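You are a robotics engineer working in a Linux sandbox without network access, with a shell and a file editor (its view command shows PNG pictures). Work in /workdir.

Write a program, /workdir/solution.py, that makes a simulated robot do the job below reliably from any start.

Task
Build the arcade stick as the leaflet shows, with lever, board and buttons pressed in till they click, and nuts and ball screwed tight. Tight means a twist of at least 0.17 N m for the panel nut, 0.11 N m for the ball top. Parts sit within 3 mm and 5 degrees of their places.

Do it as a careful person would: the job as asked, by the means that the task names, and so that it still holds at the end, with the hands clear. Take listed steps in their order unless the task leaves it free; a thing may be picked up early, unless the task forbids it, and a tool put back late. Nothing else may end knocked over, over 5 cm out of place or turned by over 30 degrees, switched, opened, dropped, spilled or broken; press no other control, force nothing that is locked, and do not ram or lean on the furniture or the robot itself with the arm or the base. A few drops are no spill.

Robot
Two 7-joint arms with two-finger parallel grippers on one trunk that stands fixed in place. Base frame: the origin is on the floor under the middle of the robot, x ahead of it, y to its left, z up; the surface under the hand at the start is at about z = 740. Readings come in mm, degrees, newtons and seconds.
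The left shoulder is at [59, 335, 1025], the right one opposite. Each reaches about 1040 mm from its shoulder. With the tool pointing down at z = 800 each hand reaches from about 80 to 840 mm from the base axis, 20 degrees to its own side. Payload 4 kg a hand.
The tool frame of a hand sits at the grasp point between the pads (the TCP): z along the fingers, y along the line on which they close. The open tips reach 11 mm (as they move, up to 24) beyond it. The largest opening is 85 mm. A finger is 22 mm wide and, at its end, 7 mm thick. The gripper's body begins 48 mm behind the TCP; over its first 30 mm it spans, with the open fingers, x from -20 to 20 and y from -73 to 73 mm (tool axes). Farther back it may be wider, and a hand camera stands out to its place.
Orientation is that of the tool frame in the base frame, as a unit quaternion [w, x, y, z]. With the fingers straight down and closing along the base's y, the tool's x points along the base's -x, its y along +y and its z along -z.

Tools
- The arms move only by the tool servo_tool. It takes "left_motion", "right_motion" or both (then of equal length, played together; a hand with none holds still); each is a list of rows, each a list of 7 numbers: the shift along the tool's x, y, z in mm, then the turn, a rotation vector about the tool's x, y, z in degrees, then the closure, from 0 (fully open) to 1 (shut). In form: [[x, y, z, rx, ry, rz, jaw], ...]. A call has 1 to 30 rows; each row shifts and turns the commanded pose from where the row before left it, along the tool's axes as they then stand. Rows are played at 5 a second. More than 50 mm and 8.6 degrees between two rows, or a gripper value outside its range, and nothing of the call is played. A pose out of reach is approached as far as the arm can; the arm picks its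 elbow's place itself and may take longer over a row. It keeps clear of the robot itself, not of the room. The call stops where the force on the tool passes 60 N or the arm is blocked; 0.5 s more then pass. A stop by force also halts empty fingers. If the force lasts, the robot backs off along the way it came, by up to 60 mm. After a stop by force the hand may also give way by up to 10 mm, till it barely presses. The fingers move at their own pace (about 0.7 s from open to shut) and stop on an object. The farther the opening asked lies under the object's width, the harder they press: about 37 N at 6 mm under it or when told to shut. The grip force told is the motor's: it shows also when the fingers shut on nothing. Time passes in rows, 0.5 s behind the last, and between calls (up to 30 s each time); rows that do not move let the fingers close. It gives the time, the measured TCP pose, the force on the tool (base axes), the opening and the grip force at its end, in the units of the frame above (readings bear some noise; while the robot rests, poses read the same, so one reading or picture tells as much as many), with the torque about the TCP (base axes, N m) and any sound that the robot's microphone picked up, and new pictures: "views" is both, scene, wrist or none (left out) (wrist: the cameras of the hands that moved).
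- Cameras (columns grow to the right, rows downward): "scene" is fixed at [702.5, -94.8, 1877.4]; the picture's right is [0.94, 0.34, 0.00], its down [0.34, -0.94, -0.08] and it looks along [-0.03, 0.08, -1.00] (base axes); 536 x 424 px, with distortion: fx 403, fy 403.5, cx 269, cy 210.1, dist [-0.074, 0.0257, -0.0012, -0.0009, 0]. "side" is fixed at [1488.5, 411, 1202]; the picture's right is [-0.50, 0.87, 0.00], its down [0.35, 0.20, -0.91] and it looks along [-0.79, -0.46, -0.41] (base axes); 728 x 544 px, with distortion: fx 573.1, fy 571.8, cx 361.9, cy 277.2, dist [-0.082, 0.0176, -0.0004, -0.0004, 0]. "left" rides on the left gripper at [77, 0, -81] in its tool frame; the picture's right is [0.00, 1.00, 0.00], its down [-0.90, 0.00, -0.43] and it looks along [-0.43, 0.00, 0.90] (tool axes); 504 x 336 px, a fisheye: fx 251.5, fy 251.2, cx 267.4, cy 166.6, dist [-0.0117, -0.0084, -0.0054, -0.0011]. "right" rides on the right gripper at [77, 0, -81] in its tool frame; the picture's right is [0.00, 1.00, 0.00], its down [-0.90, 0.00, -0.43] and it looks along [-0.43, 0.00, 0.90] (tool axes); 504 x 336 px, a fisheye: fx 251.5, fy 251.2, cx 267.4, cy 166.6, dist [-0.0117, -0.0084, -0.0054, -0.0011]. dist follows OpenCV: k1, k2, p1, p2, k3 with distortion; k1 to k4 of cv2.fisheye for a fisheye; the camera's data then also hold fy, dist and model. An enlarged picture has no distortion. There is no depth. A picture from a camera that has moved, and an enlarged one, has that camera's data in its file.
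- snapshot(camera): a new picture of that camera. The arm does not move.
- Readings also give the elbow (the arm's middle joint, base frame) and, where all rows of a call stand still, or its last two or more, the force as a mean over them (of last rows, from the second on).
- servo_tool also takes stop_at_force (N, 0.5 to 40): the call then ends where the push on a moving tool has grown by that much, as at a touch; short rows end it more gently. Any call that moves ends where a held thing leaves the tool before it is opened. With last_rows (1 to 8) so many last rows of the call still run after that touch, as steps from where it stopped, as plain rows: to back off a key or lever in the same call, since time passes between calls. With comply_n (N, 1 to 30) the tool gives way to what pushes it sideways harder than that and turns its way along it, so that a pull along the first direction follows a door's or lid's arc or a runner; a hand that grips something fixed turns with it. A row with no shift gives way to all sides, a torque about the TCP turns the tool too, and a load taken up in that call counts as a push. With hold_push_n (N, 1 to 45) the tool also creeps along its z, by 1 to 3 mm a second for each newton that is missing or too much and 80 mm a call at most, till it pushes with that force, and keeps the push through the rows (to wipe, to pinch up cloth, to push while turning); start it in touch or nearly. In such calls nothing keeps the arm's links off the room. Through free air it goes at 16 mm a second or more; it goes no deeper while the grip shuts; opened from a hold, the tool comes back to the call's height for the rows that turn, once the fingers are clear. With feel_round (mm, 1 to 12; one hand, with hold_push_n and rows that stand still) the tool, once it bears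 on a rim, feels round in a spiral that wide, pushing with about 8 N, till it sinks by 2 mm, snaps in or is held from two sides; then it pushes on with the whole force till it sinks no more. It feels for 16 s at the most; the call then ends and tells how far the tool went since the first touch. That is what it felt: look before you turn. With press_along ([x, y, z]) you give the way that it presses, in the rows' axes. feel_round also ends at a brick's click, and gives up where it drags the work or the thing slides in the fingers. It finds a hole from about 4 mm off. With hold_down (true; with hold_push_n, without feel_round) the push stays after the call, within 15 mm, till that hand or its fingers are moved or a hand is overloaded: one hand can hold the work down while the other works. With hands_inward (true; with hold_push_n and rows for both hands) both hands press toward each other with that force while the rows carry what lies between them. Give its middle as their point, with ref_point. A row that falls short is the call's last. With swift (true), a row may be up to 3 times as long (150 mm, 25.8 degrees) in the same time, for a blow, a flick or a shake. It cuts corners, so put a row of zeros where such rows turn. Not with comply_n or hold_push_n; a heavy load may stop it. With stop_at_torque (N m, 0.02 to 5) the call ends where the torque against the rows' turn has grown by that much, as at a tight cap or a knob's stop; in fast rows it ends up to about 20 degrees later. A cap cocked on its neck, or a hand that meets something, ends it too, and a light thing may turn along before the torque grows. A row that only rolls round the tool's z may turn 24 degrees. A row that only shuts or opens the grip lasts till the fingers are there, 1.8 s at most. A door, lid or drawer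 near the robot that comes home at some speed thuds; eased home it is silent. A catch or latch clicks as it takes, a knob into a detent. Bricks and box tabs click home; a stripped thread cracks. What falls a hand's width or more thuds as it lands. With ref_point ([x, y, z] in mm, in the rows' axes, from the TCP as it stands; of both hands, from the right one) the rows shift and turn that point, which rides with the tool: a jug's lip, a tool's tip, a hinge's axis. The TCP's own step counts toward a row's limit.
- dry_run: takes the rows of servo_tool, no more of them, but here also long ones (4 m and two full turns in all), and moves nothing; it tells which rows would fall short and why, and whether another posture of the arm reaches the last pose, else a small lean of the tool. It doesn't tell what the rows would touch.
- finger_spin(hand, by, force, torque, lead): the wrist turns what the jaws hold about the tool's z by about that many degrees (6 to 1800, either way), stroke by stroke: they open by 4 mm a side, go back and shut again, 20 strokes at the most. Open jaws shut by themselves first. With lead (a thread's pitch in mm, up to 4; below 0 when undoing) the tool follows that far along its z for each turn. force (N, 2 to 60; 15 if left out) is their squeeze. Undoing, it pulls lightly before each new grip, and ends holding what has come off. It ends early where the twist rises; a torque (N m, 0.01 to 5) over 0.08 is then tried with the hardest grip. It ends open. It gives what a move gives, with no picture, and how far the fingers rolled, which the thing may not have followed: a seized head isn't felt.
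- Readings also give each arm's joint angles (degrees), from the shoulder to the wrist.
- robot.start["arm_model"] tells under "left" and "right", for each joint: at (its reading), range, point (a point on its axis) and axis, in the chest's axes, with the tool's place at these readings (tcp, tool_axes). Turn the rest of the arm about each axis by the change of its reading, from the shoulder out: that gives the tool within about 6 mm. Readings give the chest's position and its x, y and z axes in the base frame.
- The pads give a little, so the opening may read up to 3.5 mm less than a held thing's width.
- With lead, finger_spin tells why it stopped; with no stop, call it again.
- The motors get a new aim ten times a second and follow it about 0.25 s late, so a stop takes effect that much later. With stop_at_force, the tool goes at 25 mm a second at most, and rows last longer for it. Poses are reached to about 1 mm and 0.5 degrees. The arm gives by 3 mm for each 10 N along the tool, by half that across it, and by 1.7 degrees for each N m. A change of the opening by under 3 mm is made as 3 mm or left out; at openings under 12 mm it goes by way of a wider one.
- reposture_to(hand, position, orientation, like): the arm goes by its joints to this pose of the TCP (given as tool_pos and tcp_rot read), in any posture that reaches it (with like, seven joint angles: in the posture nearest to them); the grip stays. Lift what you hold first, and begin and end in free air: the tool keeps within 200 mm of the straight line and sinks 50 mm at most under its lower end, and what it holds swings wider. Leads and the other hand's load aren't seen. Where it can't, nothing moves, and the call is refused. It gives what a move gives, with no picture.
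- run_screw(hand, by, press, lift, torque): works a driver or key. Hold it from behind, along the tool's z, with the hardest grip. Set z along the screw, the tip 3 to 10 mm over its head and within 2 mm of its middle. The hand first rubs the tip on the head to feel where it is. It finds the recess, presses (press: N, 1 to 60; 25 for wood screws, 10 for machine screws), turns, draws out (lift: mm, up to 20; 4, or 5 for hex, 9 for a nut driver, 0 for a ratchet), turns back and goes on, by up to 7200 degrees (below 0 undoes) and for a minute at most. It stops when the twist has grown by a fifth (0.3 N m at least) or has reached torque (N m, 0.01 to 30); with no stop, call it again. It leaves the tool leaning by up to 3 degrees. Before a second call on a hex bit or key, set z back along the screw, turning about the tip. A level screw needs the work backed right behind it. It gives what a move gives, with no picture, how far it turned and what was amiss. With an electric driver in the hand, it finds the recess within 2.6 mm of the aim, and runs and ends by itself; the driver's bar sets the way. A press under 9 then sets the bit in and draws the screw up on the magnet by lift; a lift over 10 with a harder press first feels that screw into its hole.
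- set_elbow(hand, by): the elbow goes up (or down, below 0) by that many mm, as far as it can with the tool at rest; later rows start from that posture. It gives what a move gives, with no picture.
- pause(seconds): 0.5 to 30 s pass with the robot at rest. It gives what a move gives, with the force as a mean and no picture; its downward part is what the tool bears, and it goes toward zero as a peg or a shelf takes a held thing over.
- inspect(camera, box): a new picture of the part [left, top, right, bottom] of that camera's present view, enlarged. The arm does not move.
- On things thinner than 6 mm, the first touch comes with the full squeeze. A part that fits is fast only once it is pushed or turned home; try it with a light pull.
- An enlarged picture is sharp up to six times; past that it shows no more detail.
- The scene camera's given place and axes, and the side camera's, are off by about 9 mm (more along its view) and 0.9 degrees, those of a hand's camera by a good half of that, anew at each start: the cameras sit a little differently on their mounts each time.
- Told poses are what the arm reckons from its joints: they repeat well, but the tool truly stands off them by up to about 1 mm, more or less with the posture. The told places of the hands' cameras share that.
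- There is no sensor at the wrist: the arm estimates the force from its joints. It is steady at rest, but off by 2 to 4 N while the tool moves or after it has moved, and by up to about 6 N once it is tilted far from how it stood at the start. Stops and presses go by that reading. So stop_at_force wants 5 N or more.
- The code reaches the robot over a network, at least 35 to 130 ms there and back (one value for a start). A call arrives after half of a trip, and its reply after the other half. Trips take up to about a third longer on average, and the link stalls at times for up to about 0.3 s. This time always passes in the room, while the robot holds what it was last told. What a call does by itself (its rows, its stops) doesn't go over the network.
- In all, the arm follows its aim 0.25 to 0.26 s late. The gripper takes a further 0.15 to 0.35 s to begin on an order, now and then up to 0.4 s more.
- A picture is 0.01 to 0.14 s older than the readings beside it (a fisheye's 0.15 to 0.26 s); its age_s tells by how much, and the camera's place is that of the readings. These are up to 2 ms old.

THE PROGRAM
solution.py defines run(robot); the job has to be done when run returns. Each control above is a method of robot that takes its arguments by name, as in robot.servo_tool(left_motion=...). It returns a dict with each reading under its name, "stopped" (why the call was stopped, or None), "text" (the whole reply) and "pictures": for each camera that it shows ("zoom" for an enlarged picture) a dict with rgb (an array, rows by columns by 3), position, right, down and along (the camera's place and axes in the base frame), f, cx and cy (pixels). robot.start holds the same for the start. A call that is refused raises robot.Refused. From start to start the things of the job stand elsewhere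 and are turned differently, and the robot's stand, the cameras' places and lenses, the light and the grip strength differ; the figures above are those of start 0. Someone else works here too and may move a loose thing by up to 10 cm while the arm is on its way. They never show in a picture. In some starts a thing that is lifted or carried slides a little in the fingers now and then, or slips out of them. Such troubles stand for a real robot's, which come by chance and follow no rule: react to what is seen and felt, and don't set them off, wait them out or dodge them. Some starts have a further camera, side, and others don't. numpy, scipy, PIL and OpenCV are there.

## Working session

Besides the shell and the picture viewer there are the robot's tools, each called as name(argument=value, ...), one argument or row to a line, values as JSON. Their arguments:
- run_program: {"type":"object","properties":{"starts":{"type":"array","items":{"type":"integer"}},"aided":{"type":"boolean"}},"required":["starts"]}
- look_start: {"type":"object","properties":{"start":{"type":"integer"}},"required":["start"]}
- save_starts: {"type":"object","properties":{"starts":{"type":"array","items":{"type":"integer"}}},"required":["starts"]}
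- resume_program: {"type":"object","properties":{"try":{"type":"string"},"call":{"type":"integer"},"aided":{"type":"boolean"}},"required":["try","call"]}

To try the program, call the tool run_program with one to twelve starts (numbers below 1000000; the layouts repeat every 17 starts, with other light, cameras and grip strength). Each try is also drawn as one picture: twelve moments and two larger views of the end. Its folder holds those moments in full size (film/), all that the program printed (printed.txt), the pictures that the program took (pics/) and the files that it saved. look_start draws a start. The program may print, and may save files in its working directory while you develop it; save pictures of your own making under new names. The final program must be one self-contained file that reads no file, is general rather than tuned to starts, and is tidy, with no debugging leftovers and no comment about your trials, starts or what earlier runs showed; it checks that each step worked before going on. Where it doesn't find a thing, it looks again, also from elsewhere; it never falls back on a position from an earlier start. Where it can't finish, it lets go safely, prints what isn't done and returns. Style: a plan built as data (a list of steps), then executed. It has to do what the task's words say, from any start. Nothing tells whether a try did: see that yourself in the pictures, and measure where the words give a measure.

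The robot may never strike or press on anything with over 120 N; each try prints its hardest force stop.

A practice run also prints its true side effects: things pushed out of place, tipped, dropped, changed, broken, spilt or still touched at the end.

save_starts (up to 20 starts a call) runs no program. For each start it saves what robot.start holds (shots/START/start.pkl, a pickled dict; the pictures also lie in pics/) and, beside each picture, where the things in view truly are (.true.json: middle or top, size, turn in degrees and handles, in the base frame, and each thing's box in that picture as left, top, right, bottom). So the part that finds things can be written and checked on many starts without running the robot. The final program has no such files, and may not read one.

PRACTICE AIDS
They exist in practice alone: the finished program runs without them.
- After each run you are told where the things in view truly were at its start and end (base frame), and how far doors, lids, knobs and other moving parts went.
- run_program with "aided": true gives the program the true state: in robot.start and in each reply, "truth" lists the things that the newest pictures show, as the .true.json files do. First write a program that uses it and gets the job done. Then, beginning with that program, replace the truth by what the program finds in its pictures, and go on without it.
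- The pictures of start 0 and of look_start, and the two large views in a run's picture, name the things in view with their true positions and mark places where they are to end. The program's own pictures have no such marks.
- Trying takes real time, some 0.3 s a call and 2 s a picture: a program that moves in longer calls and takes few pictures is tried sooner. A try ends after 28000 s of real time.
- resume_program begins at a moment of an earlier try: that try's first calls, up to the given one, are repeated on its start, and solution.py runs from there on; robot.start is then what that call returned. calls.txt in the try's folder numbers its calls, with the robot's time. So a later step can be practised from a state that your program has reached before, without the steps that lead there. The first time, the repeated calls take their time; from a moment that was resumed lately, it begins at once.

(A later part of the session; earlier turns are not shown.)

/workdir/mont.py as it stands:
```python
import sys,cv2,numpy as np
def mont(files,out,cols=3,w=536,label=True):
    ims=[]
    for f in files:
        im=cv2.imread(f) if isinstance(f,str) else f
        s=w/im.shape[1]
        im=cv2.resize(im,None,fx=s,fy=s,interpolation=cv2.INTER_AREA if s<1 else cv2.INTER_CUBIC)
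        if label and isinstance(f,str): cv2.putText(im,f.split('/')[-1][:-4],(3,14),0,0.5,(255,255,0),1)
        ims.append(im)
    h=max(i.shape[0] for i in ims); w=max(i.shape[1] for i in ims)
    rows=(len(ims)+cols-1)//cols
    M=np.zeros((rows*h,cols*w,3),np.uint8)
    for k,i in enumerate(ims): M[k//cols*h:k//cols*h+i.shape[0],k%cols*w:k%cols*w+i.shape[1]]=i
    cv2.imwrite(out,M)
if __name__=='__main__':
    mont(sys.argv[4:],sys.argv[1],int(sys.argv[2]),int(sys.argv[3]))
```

View /workdir/runs/063_start122/film.png

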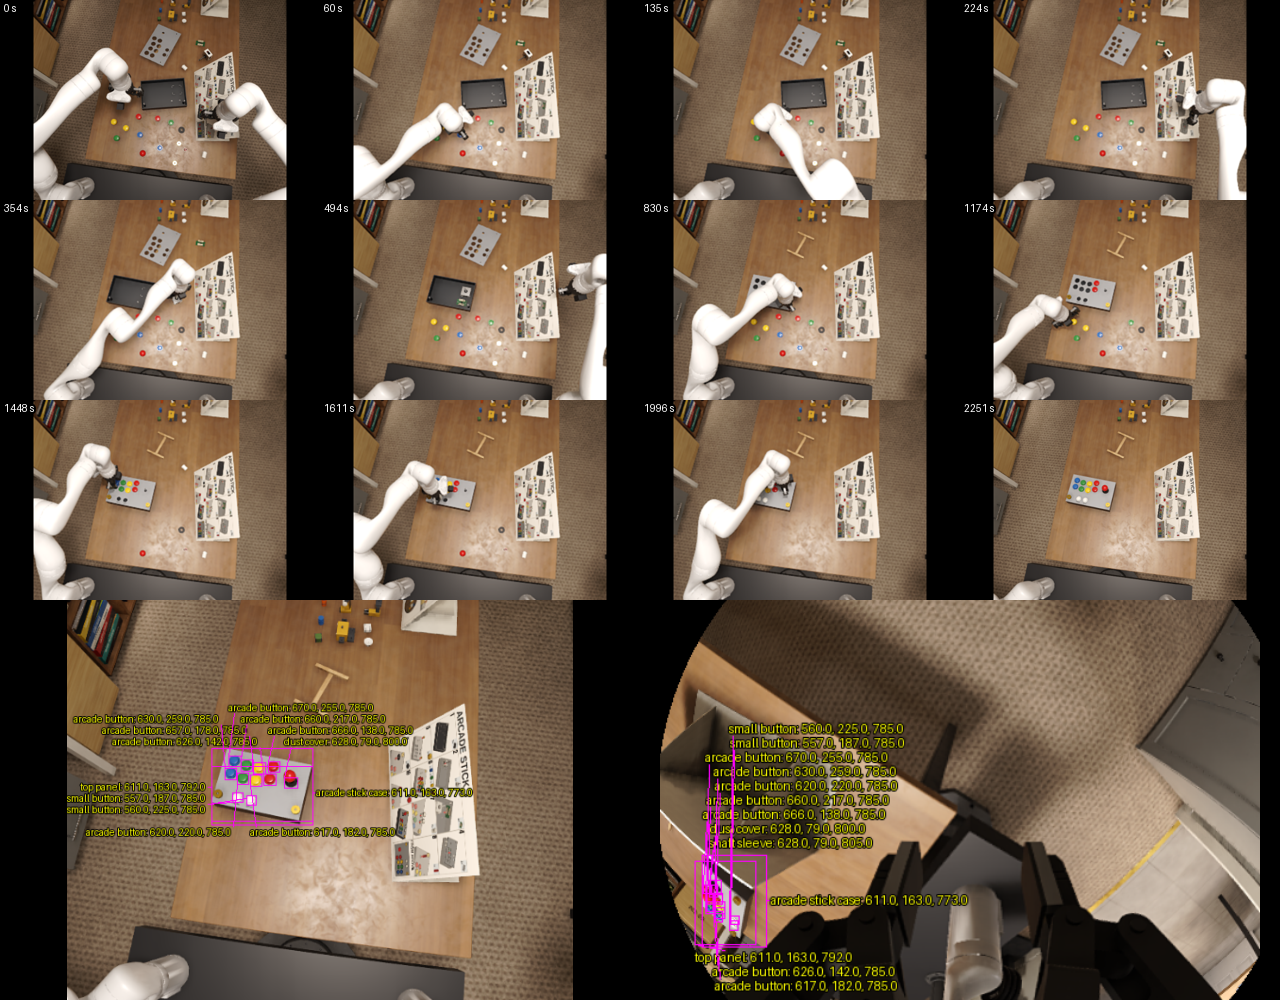

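run_program(
  starts=[130,131,134,135,136,137],
)

```text
start 130: the program ran to its end; ended at 665 s after 315 calls; force stops 0; side effects: none; picture: runs/064_start130/film.png
truly, at the start (base frame, mm): arcade stick case middle [708.0, 97.0, 773.0], turned -77.0 degrees; top panel middle [1013.0, 147.0, 754.0], turned -152.0 degrees; shaft sleeve middle [439.0, -189.0, 760.0], turned -68.0 degrees; dust cover middle [387.0, 206.0, 746.0], turned -82.0 degrees; lever unit middle [1028.0, -59.0, 766.0], turned -163.0 degrees; encoder board middle [890.0, -39.0, 746.0], turned 87.0 degrees; arcade button middle [367.0, -156.0, 757.0], turned 178.0 degrees; arcade button middle [417.0, 63.0, 757.0], turned -13.0 degrees; arcade button middle [397.0, -39.0, 757.0], turned 117.0 degrees; arcade button middle [656.0, 348.0, 757.0], turned 162.0 degrees; arcade button middle [476.0, 255.0, 757.0], turned 5.0 degrees; arcade button middle [491.0, 180.0, 757.0], turned 150.0 degrees; arcade button middle [304.0, -48.0, 757.0], turned -93.0 degrees; arcade button middle [409.0, 266.0, 757.0], turned 10.0 degrees; small button middle [543.0, -51.0, 753.0], turned -47.0 degrees; small button middle [542.0, 30.0, 753.0], turned -61.0 degrees
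truly, at the end (base frame, mm): arcade stick case middle [649.0, 263.0, 773.0], turned -93.0 degrees; top panel middle [1013.0, 147.0, 754.0], turned -152.0 degrees; shaft sleeve middle [439.0, -189.0, 760.0], turned -68.0 degrees; dust cover middle [387.0, 206.0, 746.0], turned -82.0 degrees; lever unit middle [670.0, 274.0, 792.0], turned -68.0 degrees; encoder board middle [890.0, -39.0, 746.0], turned 87.0 degrees; arcade button middle [367.0, -156.0, 757.0], turned 178.0 degrees; arcade button middle [417.0, 63.0, 757.0], turned -13.0 degrees; arcade button middle [397.0, -39.0, 757.0], turned 117.0 degrees; arcade button middle [476.0, -15.0, 757.0], turned 102.0 degrees; arcade button middle [476.0, 255.0, 757.0], turned 5.0 degrees; arcade button middle [491.0, 180.0, 757.0], turned 150.0 degrees; arcade button middle [304.0, -48.0, 757.0], turned -93.0 degrees; arcade button middle [409.0, 266.0, 757.0], turned 10.0 degrees; small button middle [543.0, -51.0, 753.0], turned -47.0 degrees; small button middle [542.0, 30.0, 753.0], turned -61.0 degrees
fit the lever: the lever has slipped out of the fingers
fit the lever: the lever is not where it was
fit the lever: the lever is not where it was
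fit the lever: no arm reaches the place of the lever
fit the lever: no arm reaches the place of the lever
fit the lever: no arm reaches the place of the lever
fit the lever: no arm reaches the place of the lever
fit the lever: no arm reaches the place of the lever
Stopped at 'fit the lever': it went wrong 8 times.
Not done: fit the lever, fit the board, fit the panel, fit the nut (2 of them), fit the red button (2 of them), fit the yellow button (2 of them), fit the green button (2 of them), fit the blue button (2 of them), fit the small button (2 of them), fit the sleeve, fit the dust cover, fit the ball, put the leaflet back

start 131: the program ran to its end; ended at 2153 s after 948 calls; force stops 0; side effects: none; picture: runs/064_start131/film.png
truly, at the start (base frame, mm): arcade stick case middle [680.0, -85.0, 773.0], turned -173.0 degrees; top panel middle [992.0, -83.0, 754.0], turned 179.0 degrees; shaft sleeve middle [401.0, 27.0, 760.0], turned 118.0 degrees; dust cover middle [454.0, 1.0, 746.0], turned 67.0 degrees; lever unit middle [1002.0, -364.0, 766.0], turned 142.0 degrees; encoder board middle [777.0, -255.0, 746.0], turned -118.0 degrees; arcade button middle [254.0, -59.0, 757.0], turned -26.0 degrees; arcade button middle [346.0, -37.0, 757.0], turned -89.0 degrees; arcade button middle [421.0, -281.0, 757.0], turned -55.0 degrees; arcade button middle [255.0, -146.0, 757.0], turned -30.0 degrees; arcade button middle [369.0, 88.0, 757.0], turned 95.0 degrees; arcade button middle [657.0, 61.0, 757.0], turned -42.0 degrees; arcade button middle [521.0, 50.0, 757.0], turned -169.0 degrees; arcade button middle [476.0, -162.0, 757.0], turned 129.0 degrees; small button middle [455.0, 99.0, 753.0], turned -26.0 degrees; small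 button middle [579.0, 59.0, 753.0], turned 72.0 degrees
truly, at the end (base frame, mm): arcade stick case middle [592.0, -146.0, 773.0], turned 145.0 degrees; top panel middle [592.0, -146.0, 792.0], turned 145.0 degrees; shaft sleeve middle [673.0, -173.0, 805.0], turned 115.0 degrees; dust cover middle [673.0, -172.0, 800.0], turned 47.0 degrees; lever unit middle [673.0, -173.0, 792.0], turned 145.0 degrees; encoder board middle [625.0, -220.0, 760.0], turned -35.0 degrees; arcade button middle [618.0, -144.0, 785.0], turned -92.0 degrees; arcade button middle [641.0, -111.0, 785.0], turned -92.0 degrees; arcade button middle [601.0, -99.0, 785.0], turned -8.0 degrees; arcade button middle [578.0, -132.0, 785.0], turned -127.0 degrees; arcade button middle [546.0, -110.0, 785.0], turned 89.0 degrees; arcade button middle [569.0, -77.0, 785.0], turned -44.0 degrees; arcade button middle [541.0, -49.0, 785.0], turned -171.0 degrees; arcade button middle [518.0, -82.0, 785.0], turned 156.0 degrees; small button middle [544.0, -181.0, 785.0], turned 117.0 degrees; small button middle [512.0, -159.0, 785.0], turned 116.0 degrees
All steps are done.

start 134: the program ran to its end; ended at 2249 s after 995 calls; force stops 0; side effects: none; picture: runs/064_start134/film.png
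truly, at the start (base frame, mm): arcade stick case middle [670.0, 95.0, 773.0], turned 180.0 degrees; top panel middle [981.0, 162.0, 754.0], turned 170.0 degrees; shaft sleeve middle [297.0, -48.0, 760.0], turned 50.0 degrees; dust cover middle [491.0, 199.0, 746.0], turned 22.0 degrees; lever unit middle [866.0, -32.0, 766.0], turned 37.0 degrees; encoder board middle [1004.0, 19.0, 746.0], turned 9.0 degrees; arcade button middle [477.0, 17.0, 757.0], turned -85.0 degrees; arcade button middle [432.0, -77.0, 757.0], turned -101.0 degrees; arcade button middle [551.0, 258.0, 757.0], turned 91.0 degrees; arcade button middle [641.0, -65.0, 757.0], turned 80.0 degrees; arcade button middle [398.0, -14.0, 757.0], turned 179.0 degrees; arcade button middle [338.0, -114.0, 757.0], turned 140.0 degrees; arcade button middle [638.0, 265.0, 757.0], turned 77.0 degrees; arcade button middle [491.0, 123.0, 757.0], turned 52.0 degrees; small button middle [396.0, 155.0, 753.0], turned 99.0 degrees; small button middle [715.0, 225.0, 753.0], turned -138.0 degrees
truly, at the end (base frame, mm): arcade stick case middle [575.0, 60.0, 773.0], turned -149.0 degrees; top panel middle [574.0, 59.0, 792.0], turned -149.0 degrees; shaft sleeve middle [633.0, 123.0, 805.0], turned 51.0 degrees; dust cover middle [633.0, 123.0, 800.0], turned -7.0 degrees; lever unit middle [633.0, 123.0, 792.0], turned -149.0 degrees; encoder board middle [656.0, 60.0, 760.0], turned 31.0 degrees; arcade button middle [583.0, 84.0, 785.0], turned -28.0 degrees; arcade button middle [562.0, 119.0, 785.0], turned -70.0 degrees; arcade button middle [556.0, 53.0, 785.0], turned 122.0 degrees; arcade button middle [535.0, 88.0, 785.0], turned 165.0 degrees; arcade button middle [502.0, 68.0, 785.0],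 turned -178.0 degrees; arcade button middle [522.0, 33.0, 785.0], turned 135.0 degrees; arcade button middle [465.0, 54.0, 785.0], turned 34.0 degrees; arcade button middle [485.0, 19.0, 785.0], turned -6.0 degrees; small button middle [586.0, 2.0, 785.0], turned -120.0 degrees; small button middle [553.0, -18.0, 785.0], turned -130.0 degrees
All steps are done.

start 135: the program ran to its end; ended at 2174 s after 936 calls; force stops 0; side effects: none; picture: runs/064_start135/film.png
truly, at the start (base frame, mm): arcade stick case middle [648.0, -48.0, 773.0], turned 178.0 degrees; top panel middle [974.0, -136.0, 754.0], turned -173.0 degrees; shaft sleeve middle [611.0, -182.0, 760.0], turned 28.0 degrees; dust cover middle [311.0, 36.0, 746.0], turned 136.0 degrees; lever unit middle [970.0, -353.0, 766.0], turned 69.0 degrees; encoder board middle [543.0, -188.0, 746.0], turned 104.0 degrees; arcade button middle [357.0, -69.0, 757.0], turned 112.0 degrees; arcade button middle [433.0, -169.0, 757.0], turned -21.0 degrees; arcade button middle [458.0, -3.0, 757.0], turned 120.0 degrees; arcade button middle [289.0, -32.0, 757.0], turned -126.0 degrees; arcade button middle [250.0, -115.0, 757.0], turned 124.0 degrees; arcade button middle [641.0, 118.0, 757.0], turned -11.0 degrees; arcade button middle [285.0, -186.0, 757.0], turned -14.0 degrees; arcade button middle [319.0, -304.0, 757.0], turned -52.0 degrees; small button middle [464.0, -95.0, 753.0], turned -55.0 degrees; small button middle [783.0, -191.0, 753.0], turned -24.0 degrees
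truly, at the end (base frame, mm): arcade stick case middle [536.0, 2.0, 773.0], turned 148.0 degrees; top panel middle [536.0, 3.0, 792.0], turned 148.0 degrees; shaft sleeve middle [618.0, -22.0, 805.0], turned 54.0 degrees; dust cover middle [618.0, -23.0, 800.0], turned 104.0 degrees; lever unit middle [618.0, -22.0, 792.0], turned 148.0 degrees; encoder board middle [573.0, -71.0, 760.0], turned 148.0 degrees; arcade button middle [583.0, 40.0, 785.0], turned 173.0 degrees; arcade button middle [562.0, 6.0, 785.0], turned 70.0 degrees; arcade button middle [543.0, 50.0, 785.0], turned -149.0 degrees; arcade button middle [522.0, 16.0, 785.0], turned 142.0 degrees; arcade button middle [489.0, 37.0, 785.0], turned 122.0 degrees; arcade button middle [511.0, 71.0, 785.0], turned -81.0 degrees; arcade button middle [481.0, 98.0, 785.0], turned 42.0 degrees; arcade button middle [460.0, 64.0, 785.0], turned 36.0 degrees; small button middle [490.0, -34.0, 785.0], turned -60.0 degrees; small button middle [457.0, -13.0, 785.0], turned -90.0 degrees
fit the lever: the lever has slipped out of the fingers
fit the board: the fingers missed the board
All steps are done.

start 136: the program ran to its end; ended at 2312 s after 987 calls; force stops 0; side effects: none; picture: runs/064_start136/film.png
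truly, at the start (base frame, mm): arcade stick case middle [716.0, 86.0, 773.0], turned 82.0 degrees; top panel middle [988.0, 1.0, 754.0], turned -180.0 degrees; shaft sleeve middle [503.0, 50.0, 760.0], turned -108.0 degrees; dust cover middle [311.0, -90.0, 746.0], turned 42.0 degrees; lever unit middle [810.0, -151.0, 766.0], turned 115.0 degrees; encoder board middle [1046.0, -307.0, 746.0], turned 132.0 degrees; arcade button middle [362.0, -230.0, 757.0], turned 89.0 degrees; arcade button middle [555.0, 111.0, 757.0], turned 160.0 degrees; arcade button middle [362.0, -16.0, 757.0], turned 12.0 degrees; arcade button middle [247.0, -71.0, 757.0], turned -68.0 degrees; arcade button middle [348.0, 265.0, 757.0], turned -119.0 degrees; arcade button middle [261.0, 159.0, 757.0], turned -170.0 degrees; arcade button middle [417.0, 77.0, 757.0], turned -134.0 degrees; arcade button middle [464.0, -129.0, 757.0], turned -101.0 degrees; small button middle [495.0, 138.0, 753.0], turned 71.0 degrees; small button middle [573.0, 22.0, 753.0], turned 77.0 degrees
truly, at the end (base frame, mm): arcade stick case middle [598.0, 220.0, 773.0], turned 81.0 degrees; top panel middle [599.0, 220.0, 792.0], turned 81.0 degrees; shaft sleeve middle [609.0, 135.0, 805.0], turned -118.0 degrees; dust cover middle [609.0, 136.0, 800.0], turned 92.0 degrees; lever unit middle [609.0, 135.0, 792.0], turned 81.0 degrees; encoder board middle [545.0, 158.0, 760.0], turned -99.0 degrees; arcade button middle [612.0, 197.0, 785.0], turned 168.0 degrees; arcade button middle [652.0, 191.0, 785.0], turned 148.0 degrees; arcade button middle [645.0, 231.0, 785.0], turned 85.0 degrees; arcade button middle [606.0, 238.0, 785.0], turned -105.0 degrees; arcade button middle [651.0, 270.0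, 785.0], turned -68.0 degrees; arcade button middle [612.0, 276.0, 785.0], turned -151.0 degrees; arcade button middle [665.0, 307.0, 785.0], turned -57.0 degrees; arcade button middle [625.0, 314.0, 785.0], turned -111.0 degrees; small button middle [553.0, 286.0, 785.0], turned 86.0 degrees; small button middle [546.0, 248.0, 785.0], turned 106.0 degrees
All steps are done.

start 137: the program ran to its end; ended at 1943 s after 920 calls; force stops 0; side effects: none; picture: runs/064_start137/film.png
truly, at the start (base frame, mm): arcade stick case middle [670.0, 95.0, 773.0], turned 180.0 degrees; top panel middle [964.0, 155.0, 754.0], turned -163.0 degrees; shaft sleeve middle [228.0, 108.0, 760.0], turned -24.0 degrees; dust cover middle [567.0, 303.0, 746.0], turned -116.0 degrees; lever unit middle [965.0, -228.0, 766.0], turned -14.0 degrees; encoder board middle [754.0, -62.0, 746.0], turned 43.0 degrees; arcade button middle [444.0, 313.0, 757.0], turned 88.0 degrees; arcade button middle [443.0, -62.0, 757.0], turned 68.0 degrees; arcade button middle [385.0, 138.0, 757.0], turned 80.0 degrees; arcade button middle [466.0, 82.0, 757.0], turned -145.0 degrees; arcade button middle [376.0, 254.0, 757.0], turned 67.0 degrees; arcade button middle [613.0, -86.0, 757.0], turned 97.0 degrees; arcade button middle [239.0, -41.0, 757.0], turned 171.0 degrees; arcade button middle [307.0, 27.0, 757.0], turned 31.0 degrees; small button middle [371.0, -13.0, 753.0], turned -159.0 degrees; small button middle [574.0, -38.0, 753.0], turned -180.0 degrees
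truly, at the end (base frame, mm): arcade stick case middle [584.0, 157.0, 773.0], turned -175.0 degrees; top panel middle [585.0, 157.0, 792.0], turned -175.0 degrees; shaft sleeve middle [274.0, 58.0, 746.0], turned -48.0 degrees; dust cover middle [567.0, 303.0, 746.0], turned -116.0 degrees; lever unit middle [664.0, 188.0, 792.0], turned 5.0 degrees; encoder board middle [657.0, 121.0, 760.0], turned 5.0 degrees; arcade button middle [600.0, 215.0, 785.0], turned 96.0 degrees; arcade button middle [603.0, 175.0, 785.0], turned 133.0 degrees; arcade button middle [562.0, 199.0, 785.0], turned 111.0 degrees; arcade button middle [565.0, 159.0, 785.0], turned -108.0 degrees; arcade button middle [523.0, 196.0, 785.0], turned 80.0 degrees; arcade button middle [526.0, 156.0, 785.0], turned 74.0 degrees; arcade button middle [487.0, 159.0, 785.0], turned -122.0 degrees; arcade button middle [484.0, 199.0, 785.0], turned 63.0 degrees; small button middle [532.0, 96.0, 785.0], turned -55.0 degrees; small button middle [570.0, 99.0, 785.0], turned 171.0 degrees
fit the sleeve: the sleeve has slipped out of the fingers
fit the sleeve: no arm can get at the sleeve
fit the sleeve: no arm can get at the sleeve
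fit the sleeve: no arm can get at the sleeve
fit the sleeve: the sleeve is not where it was
fit the sleeve: the sleeve is not where it was
fit the sleeve: the sleeve is not where it was
fit the sleeve: the sleeve is not where it was
Stopped at 'fit the sleeve': it went wrong 8 times.
Not done: fit the sleeve, fit the dust cover, fit the ball, put the leaflet back
```

```bash
cd /workdir; ls runs/064_start130/pics | grep png | sed 's/.png//' | sort -n | tr '\n' ' ' | tail -c 1500; echo; ls runs/064_start137/pics | grep png | sed 's/.png//' | sort -n | tr '\n' ' ' | tail -c 1900; echo; sed -n '150,235p' runs/064_start130/calls.txt | awk '{printf "%s:%s:%s ",$1,$2,substr($4,1,4)}'
```

```text
000_left 000_right 000_scene 000_side 008_scene 009_zoom 010_zoom 011_zoom 012_zoom 013_zoom 014_zoom 015_zoom 016_zoom 017_zoom 025_left 029_left 033_left 036_zoom 040_zoom 044_zoom 047_zoom 051_zoom 055_zoom 068_right 072_right 076_right 079_zoom 083_zoom 086_zoom 090_zoom 093_zoom 097_zoom 106_zoom 115_zoom 125_left 138_left 147_zoom 158_zoom 172_zoom 183_zoom 196_zoom 208_scene 209_zoom 210_zoom 211_zoom 212_zoom 213_zoom 214_zoom 215_zoom 216_zoom 217_zoom 222_zoom 225_scene 226_zoom 227_zoom 228_zoom 229_zoom 230_zoom 231_zoom 232_zoom 233_zoom 234_zoom 238_zoom 242_scene 243_zoom 244_zoom 245_zoom 246_zoom 247_zoom 248_zoom 249_zoom 250_zoom 251_zoom 256_zoom 260_zoom 264_scene 265_zoom 266_zoom 267_zoom 268_zoom 269_zoom 270_zoom 271_zoom 272_zoom 273_zoom 277_zoom 282_zoom 286_scene 287_zoom 288_zoom 289_zoom 290_zoom 291_zoom 292_zoom 293_zoom 294_zoom 295_zoom 299_zoom 304_zoom 308_scene 309_zoom 310_zoom 311_zoom 312_zoom 313_zoom 314_zoom 315_zoom 316_zoom 317_zoom 321_zoom 326_zoom 330_scene 331_zoom 332_zoom 333_zoom 334_zoom 335_zoom 336_zoom 337_zoom 338_zoom 339_zoom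 343_zoom 348_zoom 
000_left 000_right 000_scene 000_side 008_scene 009_zoom 010_zoom 011_zoom 012_zoom 013_zoom 014_zoom 015_zoom 016_zoom 017_zoom 025_left 029_left 033_left 036_zoom 040_zoom 044_zoom 047_zoom 051_zoom 055_zoom 069_right 073_right 077_right 080_zoom 084_zoom 087_zoom 091_zoom 094_zoom 098_zoom 109_zoom 120_zoom 130_zoom 139_zoom 148_zoom 157_zoom 168_left 179_left 197_zoom 208_zoom 217_zoom 228_zoom 243_zoom 253_left 255_zoom 257_zoom 279_zoom 289_zoom 298_zoom 302_zoom 312_left 314_zoom 316_zoom 334_left 339_left 348_left 360_left 362_left 366_zoom 376_left 378_zoom 380_zoom 400_zoom 409_left 411_zoom 413_zoom 433_zoom 442_left 444_zoom 446_zoom 463_zoom 473_left 475_zoom 477_zoom 498_zoom 507_left 509_zoom 512_zoom 531_zoom 540_left 542_zoom 544_zoom 564_zoom 573_left 575_zoom 577_zoom 597_zoom 607_left 609_zoom 611_zoom 629_zoom 639_left 641_zoom 643_zoom 659_zoom 668_left 670_zoom 672_zoom 692_zoom 700_zoom 708_zoom 717_zoom 728_zoom 738_zoom 747_right 749_zoom 751_zoom 772_zoom 781_zoom 791_zoom 800_right 802_zoom 804_zoom 829_zoom 840_scene 841_zoom 842_zoom 843_zoom 844_zoom 845_zoom 846_zoom 847_zoom 848_zoom 849_zoom 850_scene 851_zoom 852_zoom 853_zoom 854_zoom 855_zoom 856_zoom 857_zoom 858_zoom 859_zoom 864_zoom 868_scene 869_zoom 870_zoom 871_zoom 872_zoom 873_zoom 874_zoom 875_zoom 876_zoom 877_zoom 882_zoom 886_scene 887_zoom 888_zoom 889_zoom 890_zoom 891_zoom 892_zoom 893_zoom 894_zoom 895_zoom 900_zoom 904_zoom 908_scene 909_zoom 910_zoom 911_zoom 912_zoom 913_zoom 914_zoom 915_zoom 916_zoom 917_zoom 922_zoom 926_zoom 930_scene 931_zoom 932_zoom 933_zoom 934_zoom 935_zoom 936_zoom 937_zoom 938_zoom 939_zoom 944_zoom 948_zoom 952_scene 953_zoom 954_zoom 955_zoom 956_zoom 957_zoom 958_zoom 959_zoom 960_zoom 961_zoom 966_zoom 970_zoom 
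150:346.1:serv 151:347.8:serv 152:351.3:repo 153:354.8:repo 154:356.3:repo 155:357.1:serv 156:357.1:insp 157:358.4:serv 158:360.6:serv 159:361.8:serv 160:363.1:serv 161:364.3:serv 162:365.4:repo 163:368.2:repo 164:370.9:repo 165:371.9:repo 166:373.2:serv 167:374.0:serv 168:374.0:insp 169:375.8:serv 170:376.9:serv 171:378.9:serv 172:380.7:serv 173:382.5:serv 174:385.4:repo 175:386.7:serv 176:387.9:serv 177:390.9:repo 178:393.9:repo 179:393.9:snap 180:393.9:insp 181:394.0:insp 182:394.1:insp 183:394.1:insp 184:394.2:insp 185:394.2:insp 186:394.5:insp 187:394.6:insp 188:394.6:insp 189:417.9:repo 190:419.6:serv 191:420.4:serv 192:420.4:insp 193:423.1:serv 194:426.2:repo 195:426.2:snap 196:426.3:insp 197:426.3:insp 198:426.4:insp 199:426.4:insp 200:426.5:insp 201:426.5:insp 202:426.6:insp 203:426.6:insp 204:426.7:insp 205:447.0:repo 206:447.8:serv 207:448.5:serv 208:448.6:insp 209:451.1:serv 210:454.3:repo 211:454.3:snap 212:454.4:insp 213:454.4:insp 214:454.5:insp 215:454.5:insp 216:454.6:insp 217:454.6:insp 218:454.7:insp 219:454.7:insp 220:454.8:insp 221:476.8:repo 222:477.6:serv 223:478.3:serv 224:478.4:insp 225:487.1:repo 226:487.8:serv 227:488.6:serv 228:488.6:insp 229:491.3:serv 230:493.8:repo 231:496.3:repo 232:496.3:snap 233:496.4:insp 234:496.4:insp 235:496.5:insp 
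```

```bash
cd /workdir && P=runs/064_start130/pics; Q=runs/064_start137/pics; python3 mont.py tmp/m.png 4 320 $P/196_zoom.png $P/208_scene.png $P/222_zoom.png $P/238_zoom.png $P/256_zoom.png $P/260_zoom.png $P/277_zoom.png $P/282_zoom.png $Q/829_zoom.png $Q/840_scene.png $Q/864_zoom.png $Q/882_zoom.png $Q/900_zoom.png $Q/904_zoom.png $Q/922_zoom.png $Q/926_zoom.png; cat $P/208_scene.json
```

```text
{"position": [872.9, 463.9, 2160.6], "right": [-0.9274, 0.3742, 0.0], "down": [0.358, 0.8871, -0.2913], "along": [-0.109, -0.2701, -0.9566], "f": 525.0, "cx": 269.0, "cy": 210.1, "fy": 525.7, "dist": [-0.074, 0.0257, -0.0012, -0.0009, 0], "model": "radial", "age_s": 0.038}
```

View /workdir/tmp/m.png

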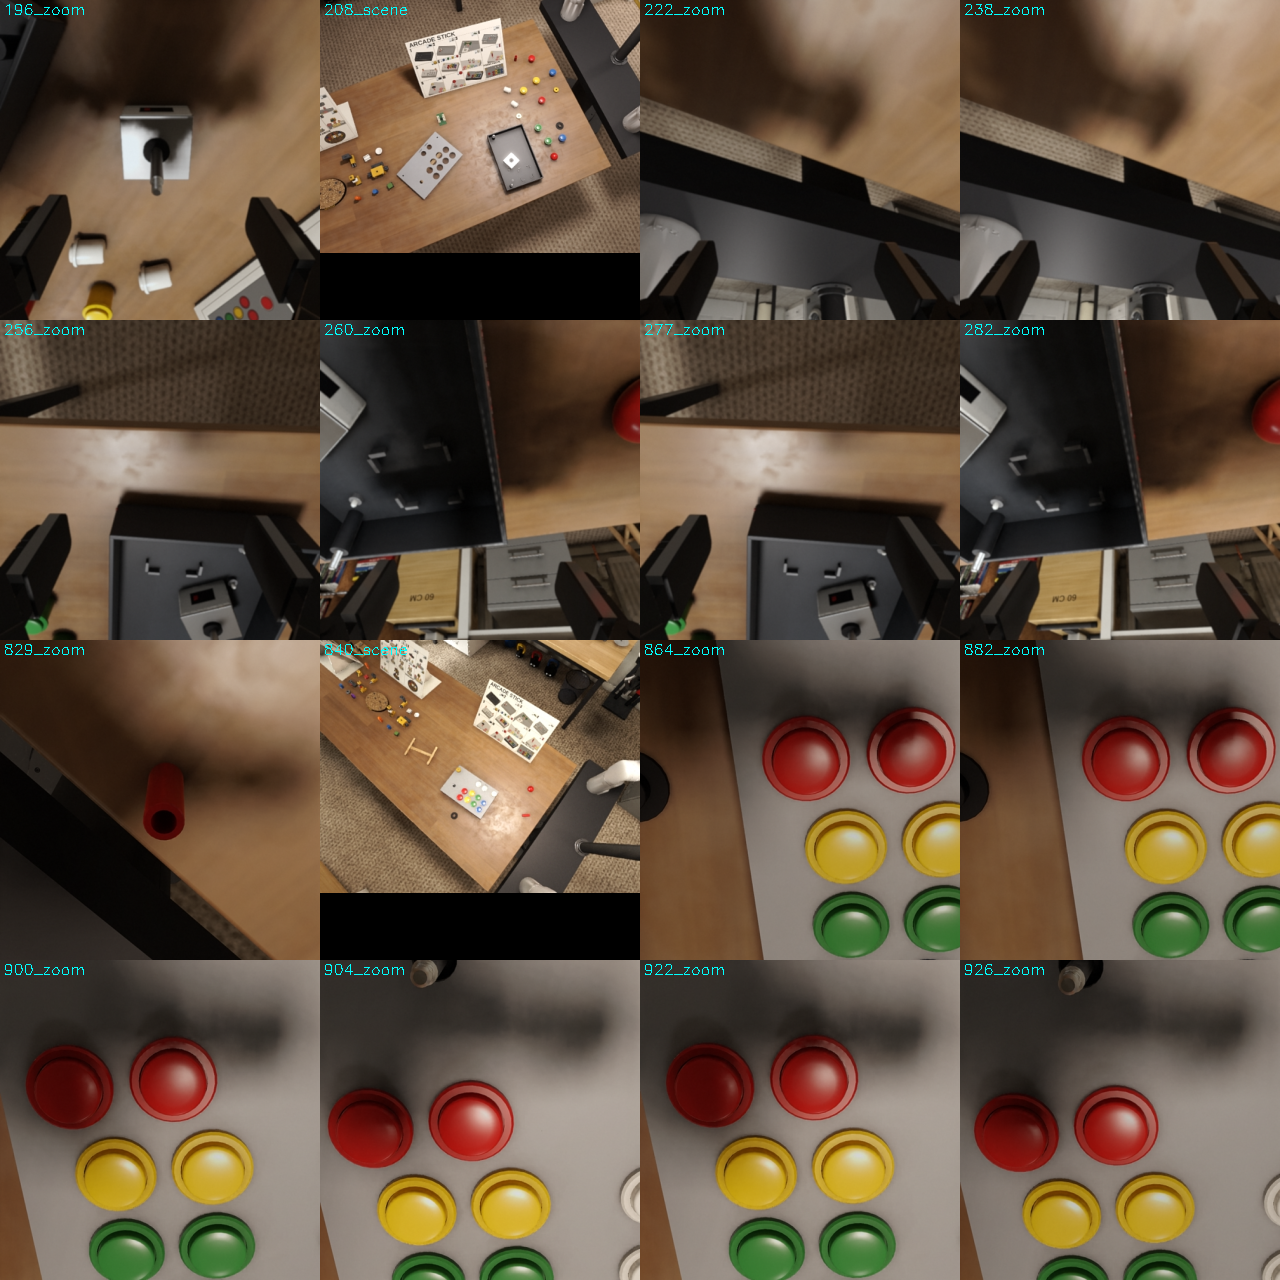

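```bash
cd /workdir && cat dev1.py && cat dry.py && sed -n 1,25p devlib.py
```

```text
exec(open('/workdir/devlib.py').read().replace("from mont import mont",""))
class Spy:
    """logs each call"""
    def __init__(s,robot,echo=False):
        s.r=robot;s.start=robot.start;s.Refused=robot.Refused;s.f=open('log.txt','w');s.n=0;s.p=0;s.truth=robot.start.get('truth');s.cpu=time.process_time()
    def note(s,*a): print(*a,file=s.f,flush=True)
    def __getattr__(s,name):
        def f(**k):
            s.n+=1;cpu=time.process_time()-s.cpu
            h=k.get('hand') or ('left' if 'left_motion' in k else 'right' if 'right_motion' in k else None)
            a={q:(f'{len(v)}r{np.sum(v,0)[:6].round(1).tolist()}j{v[-1][6]:.2f}'.replace(' ','') if q.endswith('_motion') else np.round(v,1).tolist() if isinstance(v,(list,float)) else v) for q,v in k.items() if q not in('hand','orientation','like')};like=np.round(k.get('like',[])).tolist()
            a=' '.join(f'{q.replace("_motion","")}={v}' for q,v in a.items())
            try: r=getattr(s.r,name)(**k)
            except s.Refused as e: s.note(s.n,name,h,a,'REFUSED',e,like);s.n-=1;raise
            s.cpu=time.process_time();s.p+=len(r.get('pictures') or {})
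            if r.get('truth'): s.truth=r['truth']
            o=f"{s.n} t{r.get('t')} {name} {a}"+(f' cpu{cpu:.1f}' if cpu>.5 else '')
            if h:
                extra=[l for l in r['text'].split('\n') if not l.startswith(('t:','left_','right_','chest','left joints','right joints','truth'))]
                o+=f" -> {h[0]} {r[h+'_tool_pos']} F{r[h+'_ft_force']} M{r[h+'_torque']} w{r[h+'_width']} g{r[h+'_grip_force']}".replace(', ',',')
                if 'like' in k: o+=f" q{np.round(r[h+'_joint angles']).astype(int).tolist()} dq{np.abs(np.array(r[h+'_joint angles'])-k['like']).max():.1f}".replace(', ',',')
                o+=f" {('STOP '+r['stopped']) if r['stopped'] else ''} {extra or ''}"
                ks=[q for q in r if q not in('stopped','text','t','pictures','truth') and not q.startswith(('left_','right_','chest','left j','right j'))]
                if ks: o+=f" keys{ {q:r[q] for q in ks} }"
            else: o+=f' pic{s.p}'
            s.note(o);return r
        return f
KINDS={'arcade stick case':CASE,'top panel':PANEL,'shaft sleeve':SLEEVE,'dust cover':COVER,'lever unit':LEVER,'encoder board':BOARD,'arcade button':BUTTON,'small button':SMALL}
def truth_things(s):
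    th={}
    for f in glob.glob(f'/workdir/shots/{s%17}/pics/*.true.json'):
        for t in json.load(open(f))['things']: th[t['name'],tuple(t['centre'])]=t
    out=[]
    for t in th.values():
        k=KINDS[t['name']];x,y,_=t['centre']
        if t['tilt']>45: T=flat(x,y,740,t['yaw']+LYING_YAW.get(t['name'],0))@k.rests['lying']
        else: T=flat(x,y,740,t['yaw'])@k.rests['upright']
        out.append(Thing(t['name'],k,None,T))
    e=pickle.load(open('/workdir/tmp/easels.pkl','rb'))[s%17]
    out.append(Thing('easel',LEAFLET,None,flat(e[0],e[1],740,e[2])@LEAFLET.rests['upright']))
    return out
LYING_YAW={'lever unit':180}
def start_no(): return int(re.findall(r'start(\d+)',os.getcwd())[-1])
import re,copyreg
class _P(pickle.Pickler):
    def persistent_id(s,o):
        if isinstance(o,Spy): return 'robot'
        if isinstance(o,(Kind,Solid)):
            for k,v in globals().items():
                if v is o: return k
                if isinstance(v,Kind) and v.solid is o: return k+'.solid'
        if isinstance(o,type) and globals().get(o.__name__) is o and o.__module__ not in sys.modules.keys()-{'__main__','builtins',globals().get('__name__')}: return o.__name__
def save(o,f):
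    with open(f,'wb') as h: _P(h).dump(o)
def load(f,robot=None):
    class U(pickle.Unpickler):
        def persistent_load(s,k): return robot if k=='robot' else eval(k,globals())
    return U(open(f,'rb')).load()
def report(b,s):
    tt=truth_things(s);o=''
    for t in b.things:
        c=[u for u in tt if u.kind is t.kind]
        if t.pose is None: o+=f' [{t.name} MISSING]'
        elif c:
            u=min(c,key=lambda u:np.linalg.norm(u.middle-t.middle));o+=f' {t.name[:3]}{np.linalg.norm(u.middle-t.middle):.0f}'
            if t.kind.period or t.rest=='lying': o+=f'/{wrap(gap(u.pose,t.pose)[1]):.0f}'
    return o
SPY=[None];NPIC=[0]
_init=Spy.__init__
def _i(s,r,**k): _init(s,r,**k);SPY[0]=s
Spy.__init__=_i
def trace(*a,shot=None,items=()):
    msg=' '.join(f'{x:.2f}' if isinstance(x,float) else str(x).replace('  ',' ') for x in a)
    if shot is not None and SPY[0]:
        NPIC[0]+=1;n=f'v{NPIC[0]:03d}';msg+=' '+n
        save((shot,items),n+'.pkl') if KEEP else None
        cv2.imwrite(n+'.jpg',draw(shot,items,504/shot.size[0] if not shot.fisheye else 1.5,gain=1.4))
    (SPY[0].note if SPY[0] else print)('##',msg)
KEEP=True
def _gs(s):
    d=dict(s.__dict__);d['rgb']=s.rgb.astype(np.uint8);d['fields']={};del d['smooth'],d['tone'];return d
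def _ss(s,d):
    s.__dict__.update(d);s.rgb=np.float32(s.rgb);s.smooth=cv2.GaussianBlur(s.rgb,(0,0),.7);s.tone=cv2.transform(np.log(s.smooth+30),TONES)
Shot.__getstate__=_gs;Shot.__setstate__=_ss
def resume(robot,f,cls):
    robot=Spy(robot);b=load(f,robot);b.__class__=cls;robot.n=getattr(b,'calls',0)
    b.hands[0].readings.update({k:v for k,v in robot.start.items() if k!='pictures'})
    for h in b.hands:
        if not hasattr(h,'aim'): h.aim=h.pose
    return b
def check(b,name):
    b.calls=b.robot.n;trace('checkpoint',name,b.calls)
    try: save(b,name+'.pkl')
    except Exception as e: trace('no checkpoint',e)
def named(b,n): return [t for t in b.things if t.name==n and t.seat is None][0]
def why(h,ways,bodies,opening):
    for w in ways:
        G=np.array(w.poses);sp=hand_spheres(opening);c=placed(G,sp);r=sp[:,3]
        low=(c[...,2]-r).min()-740;room=clearance(bodies,c,r).min()
        if h.arm.span(G).max()>760: continue
        i,Q=h.arm.postures(G[-1:])
        ar=h.arm_room(h.arm.chain(Q)[1],bodies) if len(Q) else None
        print(h.name,'z',G[-1][:3,2],'span',h.arm.span(G).round(),f'low {low:.1f}',(c[-1,:,2]-r).argmin(),f'room {room:.1f}',ar,h.arm.slack(Q) if len(Q) else '')
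def fake_bench(s,cls):
    class R: start=pickle.load(open(f'/workdir/shots/{s%17}/start.pkl','rb'))
    b=cls(R);tt=truth_things(s)
    for t in b.things:
        c=[u for u in tt if u.kind is t.kind]
        if c: t.pose=c[0].pose;tt.remove(c[0])
    rng=np.random.default_rng(s);sh=Shot(R.start['pictures']['scene'])
    for t in b.things:
        while t.pose is None:
            p=np.array([rng.uniform(250,600),rng.uniform(-200,250),740])
            if clearance(b.bodies(),(p+Z*10)[None,None],20.)[0]>=38: t.pose=flat(*p,0)@t.kind.rests['upright']
    b.measure_table(sh)
    return b
def plot(b,label='',extra=(),k=.42):
    im=np.full((int(1000*k),int(1130*k),3),255,np.uint8)
    def px(P): P=np.atleast_2d(P);return np.c_[(P[:,0]-20)*k,(480-P[:,1])*k].round().astype(np.int32)
    for h in b.hands: cv2.circle(im,tuple(px(h.arm.shoulder)[0].tolist()),int(700*k),(200,200,200),1);cv2.circle(im,tuple(px(h.arm.shoulder)[0].tolist()),4,(0,0,0),-1)
    col={'red':(0,0,255),'yellow':(0,200,220),'green':(0,150,0),'blue':(255,0,0),'white':(200,0,200),'black':(0,0,0),'brass':(0,120,200),'grey':(90,90,90)}
    for t in [t for t in b.things if t.pose is not None]:
        for s,T in t.bodies():
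            P=np.vstack([s.lines(2.)[0],s.drawn(2.)[0],s.cloud])
            for p in px(apply(T,P)): cv2.circle(im,tuple(p.tolist()),0,col[t.colour],-1)
        if t.kind is CASE: cv2.circle(im,tuple(px(apply(t.pose,(*LEVER_AT,0)))[0].tolist()),6,(200,0,200),1)
    for P,c in extra:
        for p in px(P): cv2.circle(im,tuple(p.tolist()),1,c,-1)
    cv2.putText(im,str(label),(3,16),0,.55,(0,0,0),1);return im
def show(r): trace([l for l in r['text'].split('\n') if not l.startswith(('left_','right_','chest','t:','left j','right j'))])
def rebuild(b,fits):
    b.case.solid=merged([(CASE.solid,np.eye(4))]+[(k.solid,T) for k,T in fits])
def upgrade(b):
    for t in b.things:
        if not hasattr(t,'visited'): t.visited=[]
    return b
def tr(b,label):
    o={}
    for c in ('scene','right'):
        r=b.robot.snapshot(camera=c);o.update({t['name'][:5]:t['foot_top_z'] for t in r['truth'] if t['name'] in('lever unit','shaft sleeve') or 'ball' in t['name']})
    h=b.hands[1];trace(label,h.pose[:3,3],h.force,h.sounds,o)
def report_moves(b):
    old=getattr(b,'_old',None);b._old=[(t.name,t.middle,t.rest) for t in b.loose() if t.pose is not None]
    if old is None: return ''
    out=''
    for n,m,r in b._old:
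        d=min([np.linalg.norm(m-q) for k,q,_ in old if k==n] or [999])
        if d>12: out+=f' {n}>{d:.0f}@{m.round().astype(int).tolist()}{r[0]}'
    return out
"""offline logic test: perception and contact are stubbed, kinematics are real"""
exec(open('/workdir/dev1.py').read())
import traceback
LOG=[]
def trace(*a,**k):
    if a[0] in('stage','case','TROUBLE','WARN'): LOG.append(' '.join(f'{x:.0f}' if isinstance(x,float) else str(np.round(x,1)) if isinstance(x,np.ndarray) else str(x) for x in a))
def check(b,n): pass
class Refused(Exception): pass
def fake_call(h,control,**k):
    R=h.readings;n=h.name;out={'stopped':None};b=h.bench;b.calls+=1
    def put(T,q):
        x,y,z,w=Rotation.from_matrix(T[:3,:3]).as_quat();R[n+'_tcp_rot']=[w,x,y,z];R[n+'_tool_pos']=T[:3,3].copy();R[n+'_joint angles']=q
    if control=='reposture_to':
        w,x,y,z=k['orientation'];T=frame(Rotation.from_quat([x,y,z,w]).as_matrix(),k['position']);Q,ok=h.arm.solve(T,k['like'])
        if not ok[0] or h.arm.slack(Q[0])<0: trace('WARN','reposture refused',b.now);raise Refused('no')
        put(T,Q[0])
    elif control=='servo_tool':
        T,q=h.pose,h.joints;warn=set()
        for r in k[n+'_motion']:
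            if np.linalg.norm(r[:3])>50 or np.linalg.norm(r[3:5])>8.6 or abs(r[5])>(24 if np.linalg.norm(r[3:5])<1e-3 else 8.6): warn.add('row too long')
            if np.abs(r[:6]).max()<1e-9: continue
            T=T@frame(rot(r[3:6]),r[:3]);Q,ok=h.arm.solve(T,q);q=Q[0]
            if not ok[0]: warn.add('reach')
            if h.arm.slack(q)<0: warn.add(f'limit{np.minimum(q-h.arm.low,h.arm.high-q).argmin()+1}')
        if h.arm_room(h.arm.chain(q)[1],b.bodies())[0]<-3: warn.add('arm hits')
        if warn: trace('WARN',b.now,n,warn,traceback.extract_stack()[-4].name)
        put(T,q);R[n+'_width']=max(85*(1-r[6]),b.obstacle if r[6]>.99 else 0)
    elif control=='finger_spin': out.update({'stopped':'the twist rose to the torque asked for','fingers rolled':2160.})
    return out
Hand.call=fake_call
def fp(h,seated,above): h.move(seated);h.move(shifted(seated,Z*10));h.sounds.append('snap');h.catches+=1
Hand.press=fp
class NoShot: blockers=[]
Hand.look=lambda h,*a:NoShot()
refine=lambda s,so,T,*a,**k:T
agreement=lambda *a:1.
PROP=[]
search=lambda sh,so,poses,*a:[(1.,poses[PROP.pop() if PROP else 0])]
class Dry(Builder):
    obstacle=0;calls=0;now=''
    def locate(s,h,t,*a): return 1.,t.pose
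    def seen_above(s,h,t,f):
        s.n=getattr(s,'n',0)+(t.kind is BALL);return 3 if s.n==1 else -2
    def centre_on(s,h,*a): pass
    def locate_seat(s,*a): pass
    def check_load(s,h): return True
    def take_stock(s): pass
    def take(s,way,t): s.obstacle=way.note.width;return super().take(way,t)
    def slide(s,way,t): s.obstacle=4;trace('stage','slide',t.name,way.hand.name);return super().slide(way,t)
def jiggle(b,seed):
    rng=np.random.default_rng(seed)
    for t in b.things[1:]:
        for _ in range(20):
            big=t.solid.radius>70
            T=shifted(turned(t.pose,Z*rng.uniform(-1,1)*(10 if big else 180),t.middle),np.r_[rng.uniform(-1,1,2)*(15 if big else 25),0])
            P=apply(T,t.solid.cloud[::2])
            if clearance(b.bodies(t),P[None],0.)[0]>20: t.pose=T;break
def one(s):
    LOG.clear();t0=time.process_time();b=fake_bench(s,Dry);b.robot.Refused=Refused
    if s>=17: jiggle(b,s)
    for h in b.hands: h.bench=b
    im=plot(b,s);res='ok'
    for h in b.hands: h.move(shifted(h.aim,Z*max(0,1070-h.pose[2,3])));b.park(h)
    try:
        for st in PLAN[1:]:
            if os.environ.get('MEAN'):
                if st is PLAN[4]: PROP.append(3)
                if st in (PLAN[3],PLAN[5],PLAN[9],PLAN[16],PLAN[17],PLAN[19]) if False else any(st is PLAN[i] for i in (3,5,9,16,17,19)): b.hands[0].catches-=1
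            b.now=st.what;b.attempt(st)
            if st is PLAN[1]: im=np.hstack([im,plot(b,'set')])
    except Defeat as e: res=f'FAILED at {b.now}'
    except Exception: res=f'CRASH at {b.now} '+traceback.format_exc()[-700:]
    cv2.imwrite(f'tmp/dry{s}.png',np.hstack([im,plot(b,'end')]))
    open(f'tmp/dry{s}.txt','w').write('\n'.join(LOG)+'\n')
    st=[l.split()[1]+(':'+l.split()[2] if l.split()[1]=='slide' else '') for l in LOG if l.startswith('stage')]
    return f"{s} {res} cpu{time.process_time()-t0:.0f} calls{b.calls} {' '.join(st)}"+''.join('\n    '+l[:150] for l in dict.fromkeys(l for l in LOG if l.startswith(('WARN','TROUBLE'))))
if __name__=='__main__':
    import multiprocessing as mp,io,contextlib
    TRIES=2
    def q(s):
        with contextlib.redirect_stdout(io.StringIO()): return one(s)
    with mp.get_context('fork').Pool(2) as p:
        for r in p.imap_unordered(q,eval(sys.argv[1])): print(r,flush=True)
import glob,json,pickle,os,sys,time
for f in sorted(glob.glob('/workdir/src/[a-x]_*.py')): exec(compile(open(f).read(),f,'exec'))
from mont import mont
np.set_printoptions(suppress=True,precision=2,linewidth=200)
def loadpic(f):
    f=f[:-4] if f.endswith('.png') else f
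    d=json.load(open(f+'.json'));d['rgb']=cv2.imread(f+'.png')[...,::-1];return d
def draw(shot,items,k=2,crop=None,gain=1):
    im=np.clip(255*(shot.rgb/255)**(1/gain),0,255).astype(np.uint8)[...,::-1]
    x0=y0=0
    if crop is not None:
        P,half=crop;c=shot.project(np.array(P,float));h=half*shot.scale(np.array(P,float));x0,y0=c-h;k=k/(2*h)
        im=cv2.warpAffine(im,np.array([[k,0,-x0*k],[0,k,-y0*k]]),(int(2*h*k+.5),)*2,flags=cv2.INTER_CUBIC)
    else: im=cv2.warpAffine(im,np.array([[k,0,0],[0,k,0]],float),(int(im.shape[1]*k),int(im.shape[0]*k)),flags=cv2.INTER_CUBIC)
    for solid,T in items:
        _,uv,_,_=outline(shot,solid,T)
        for p in (uv-(x0,y0))*k:
            if abs(p).max()<5000: cv2.circle(im,tuple((p*16).round().astype(int).tolist()),12,(255,0,255),-1,cv2.LINE_AA,4)
    return im
def sharp(shot,solid,T,step=.5):
    _,uv,n,_=outline(shot,solid,T,step)
    ok=shot.shows(uv);uv,n=uv[ok],n[ok]
    a=shot.colours(uv+n*.8,shot.smooth);b=shot.colours(uv-n*.8,shot.smooth)
    g=np.linalg.norm(a-b,axis=1)/(1+.011*(a+b).mean(1))
    return (g/(g+5)).mean()
```

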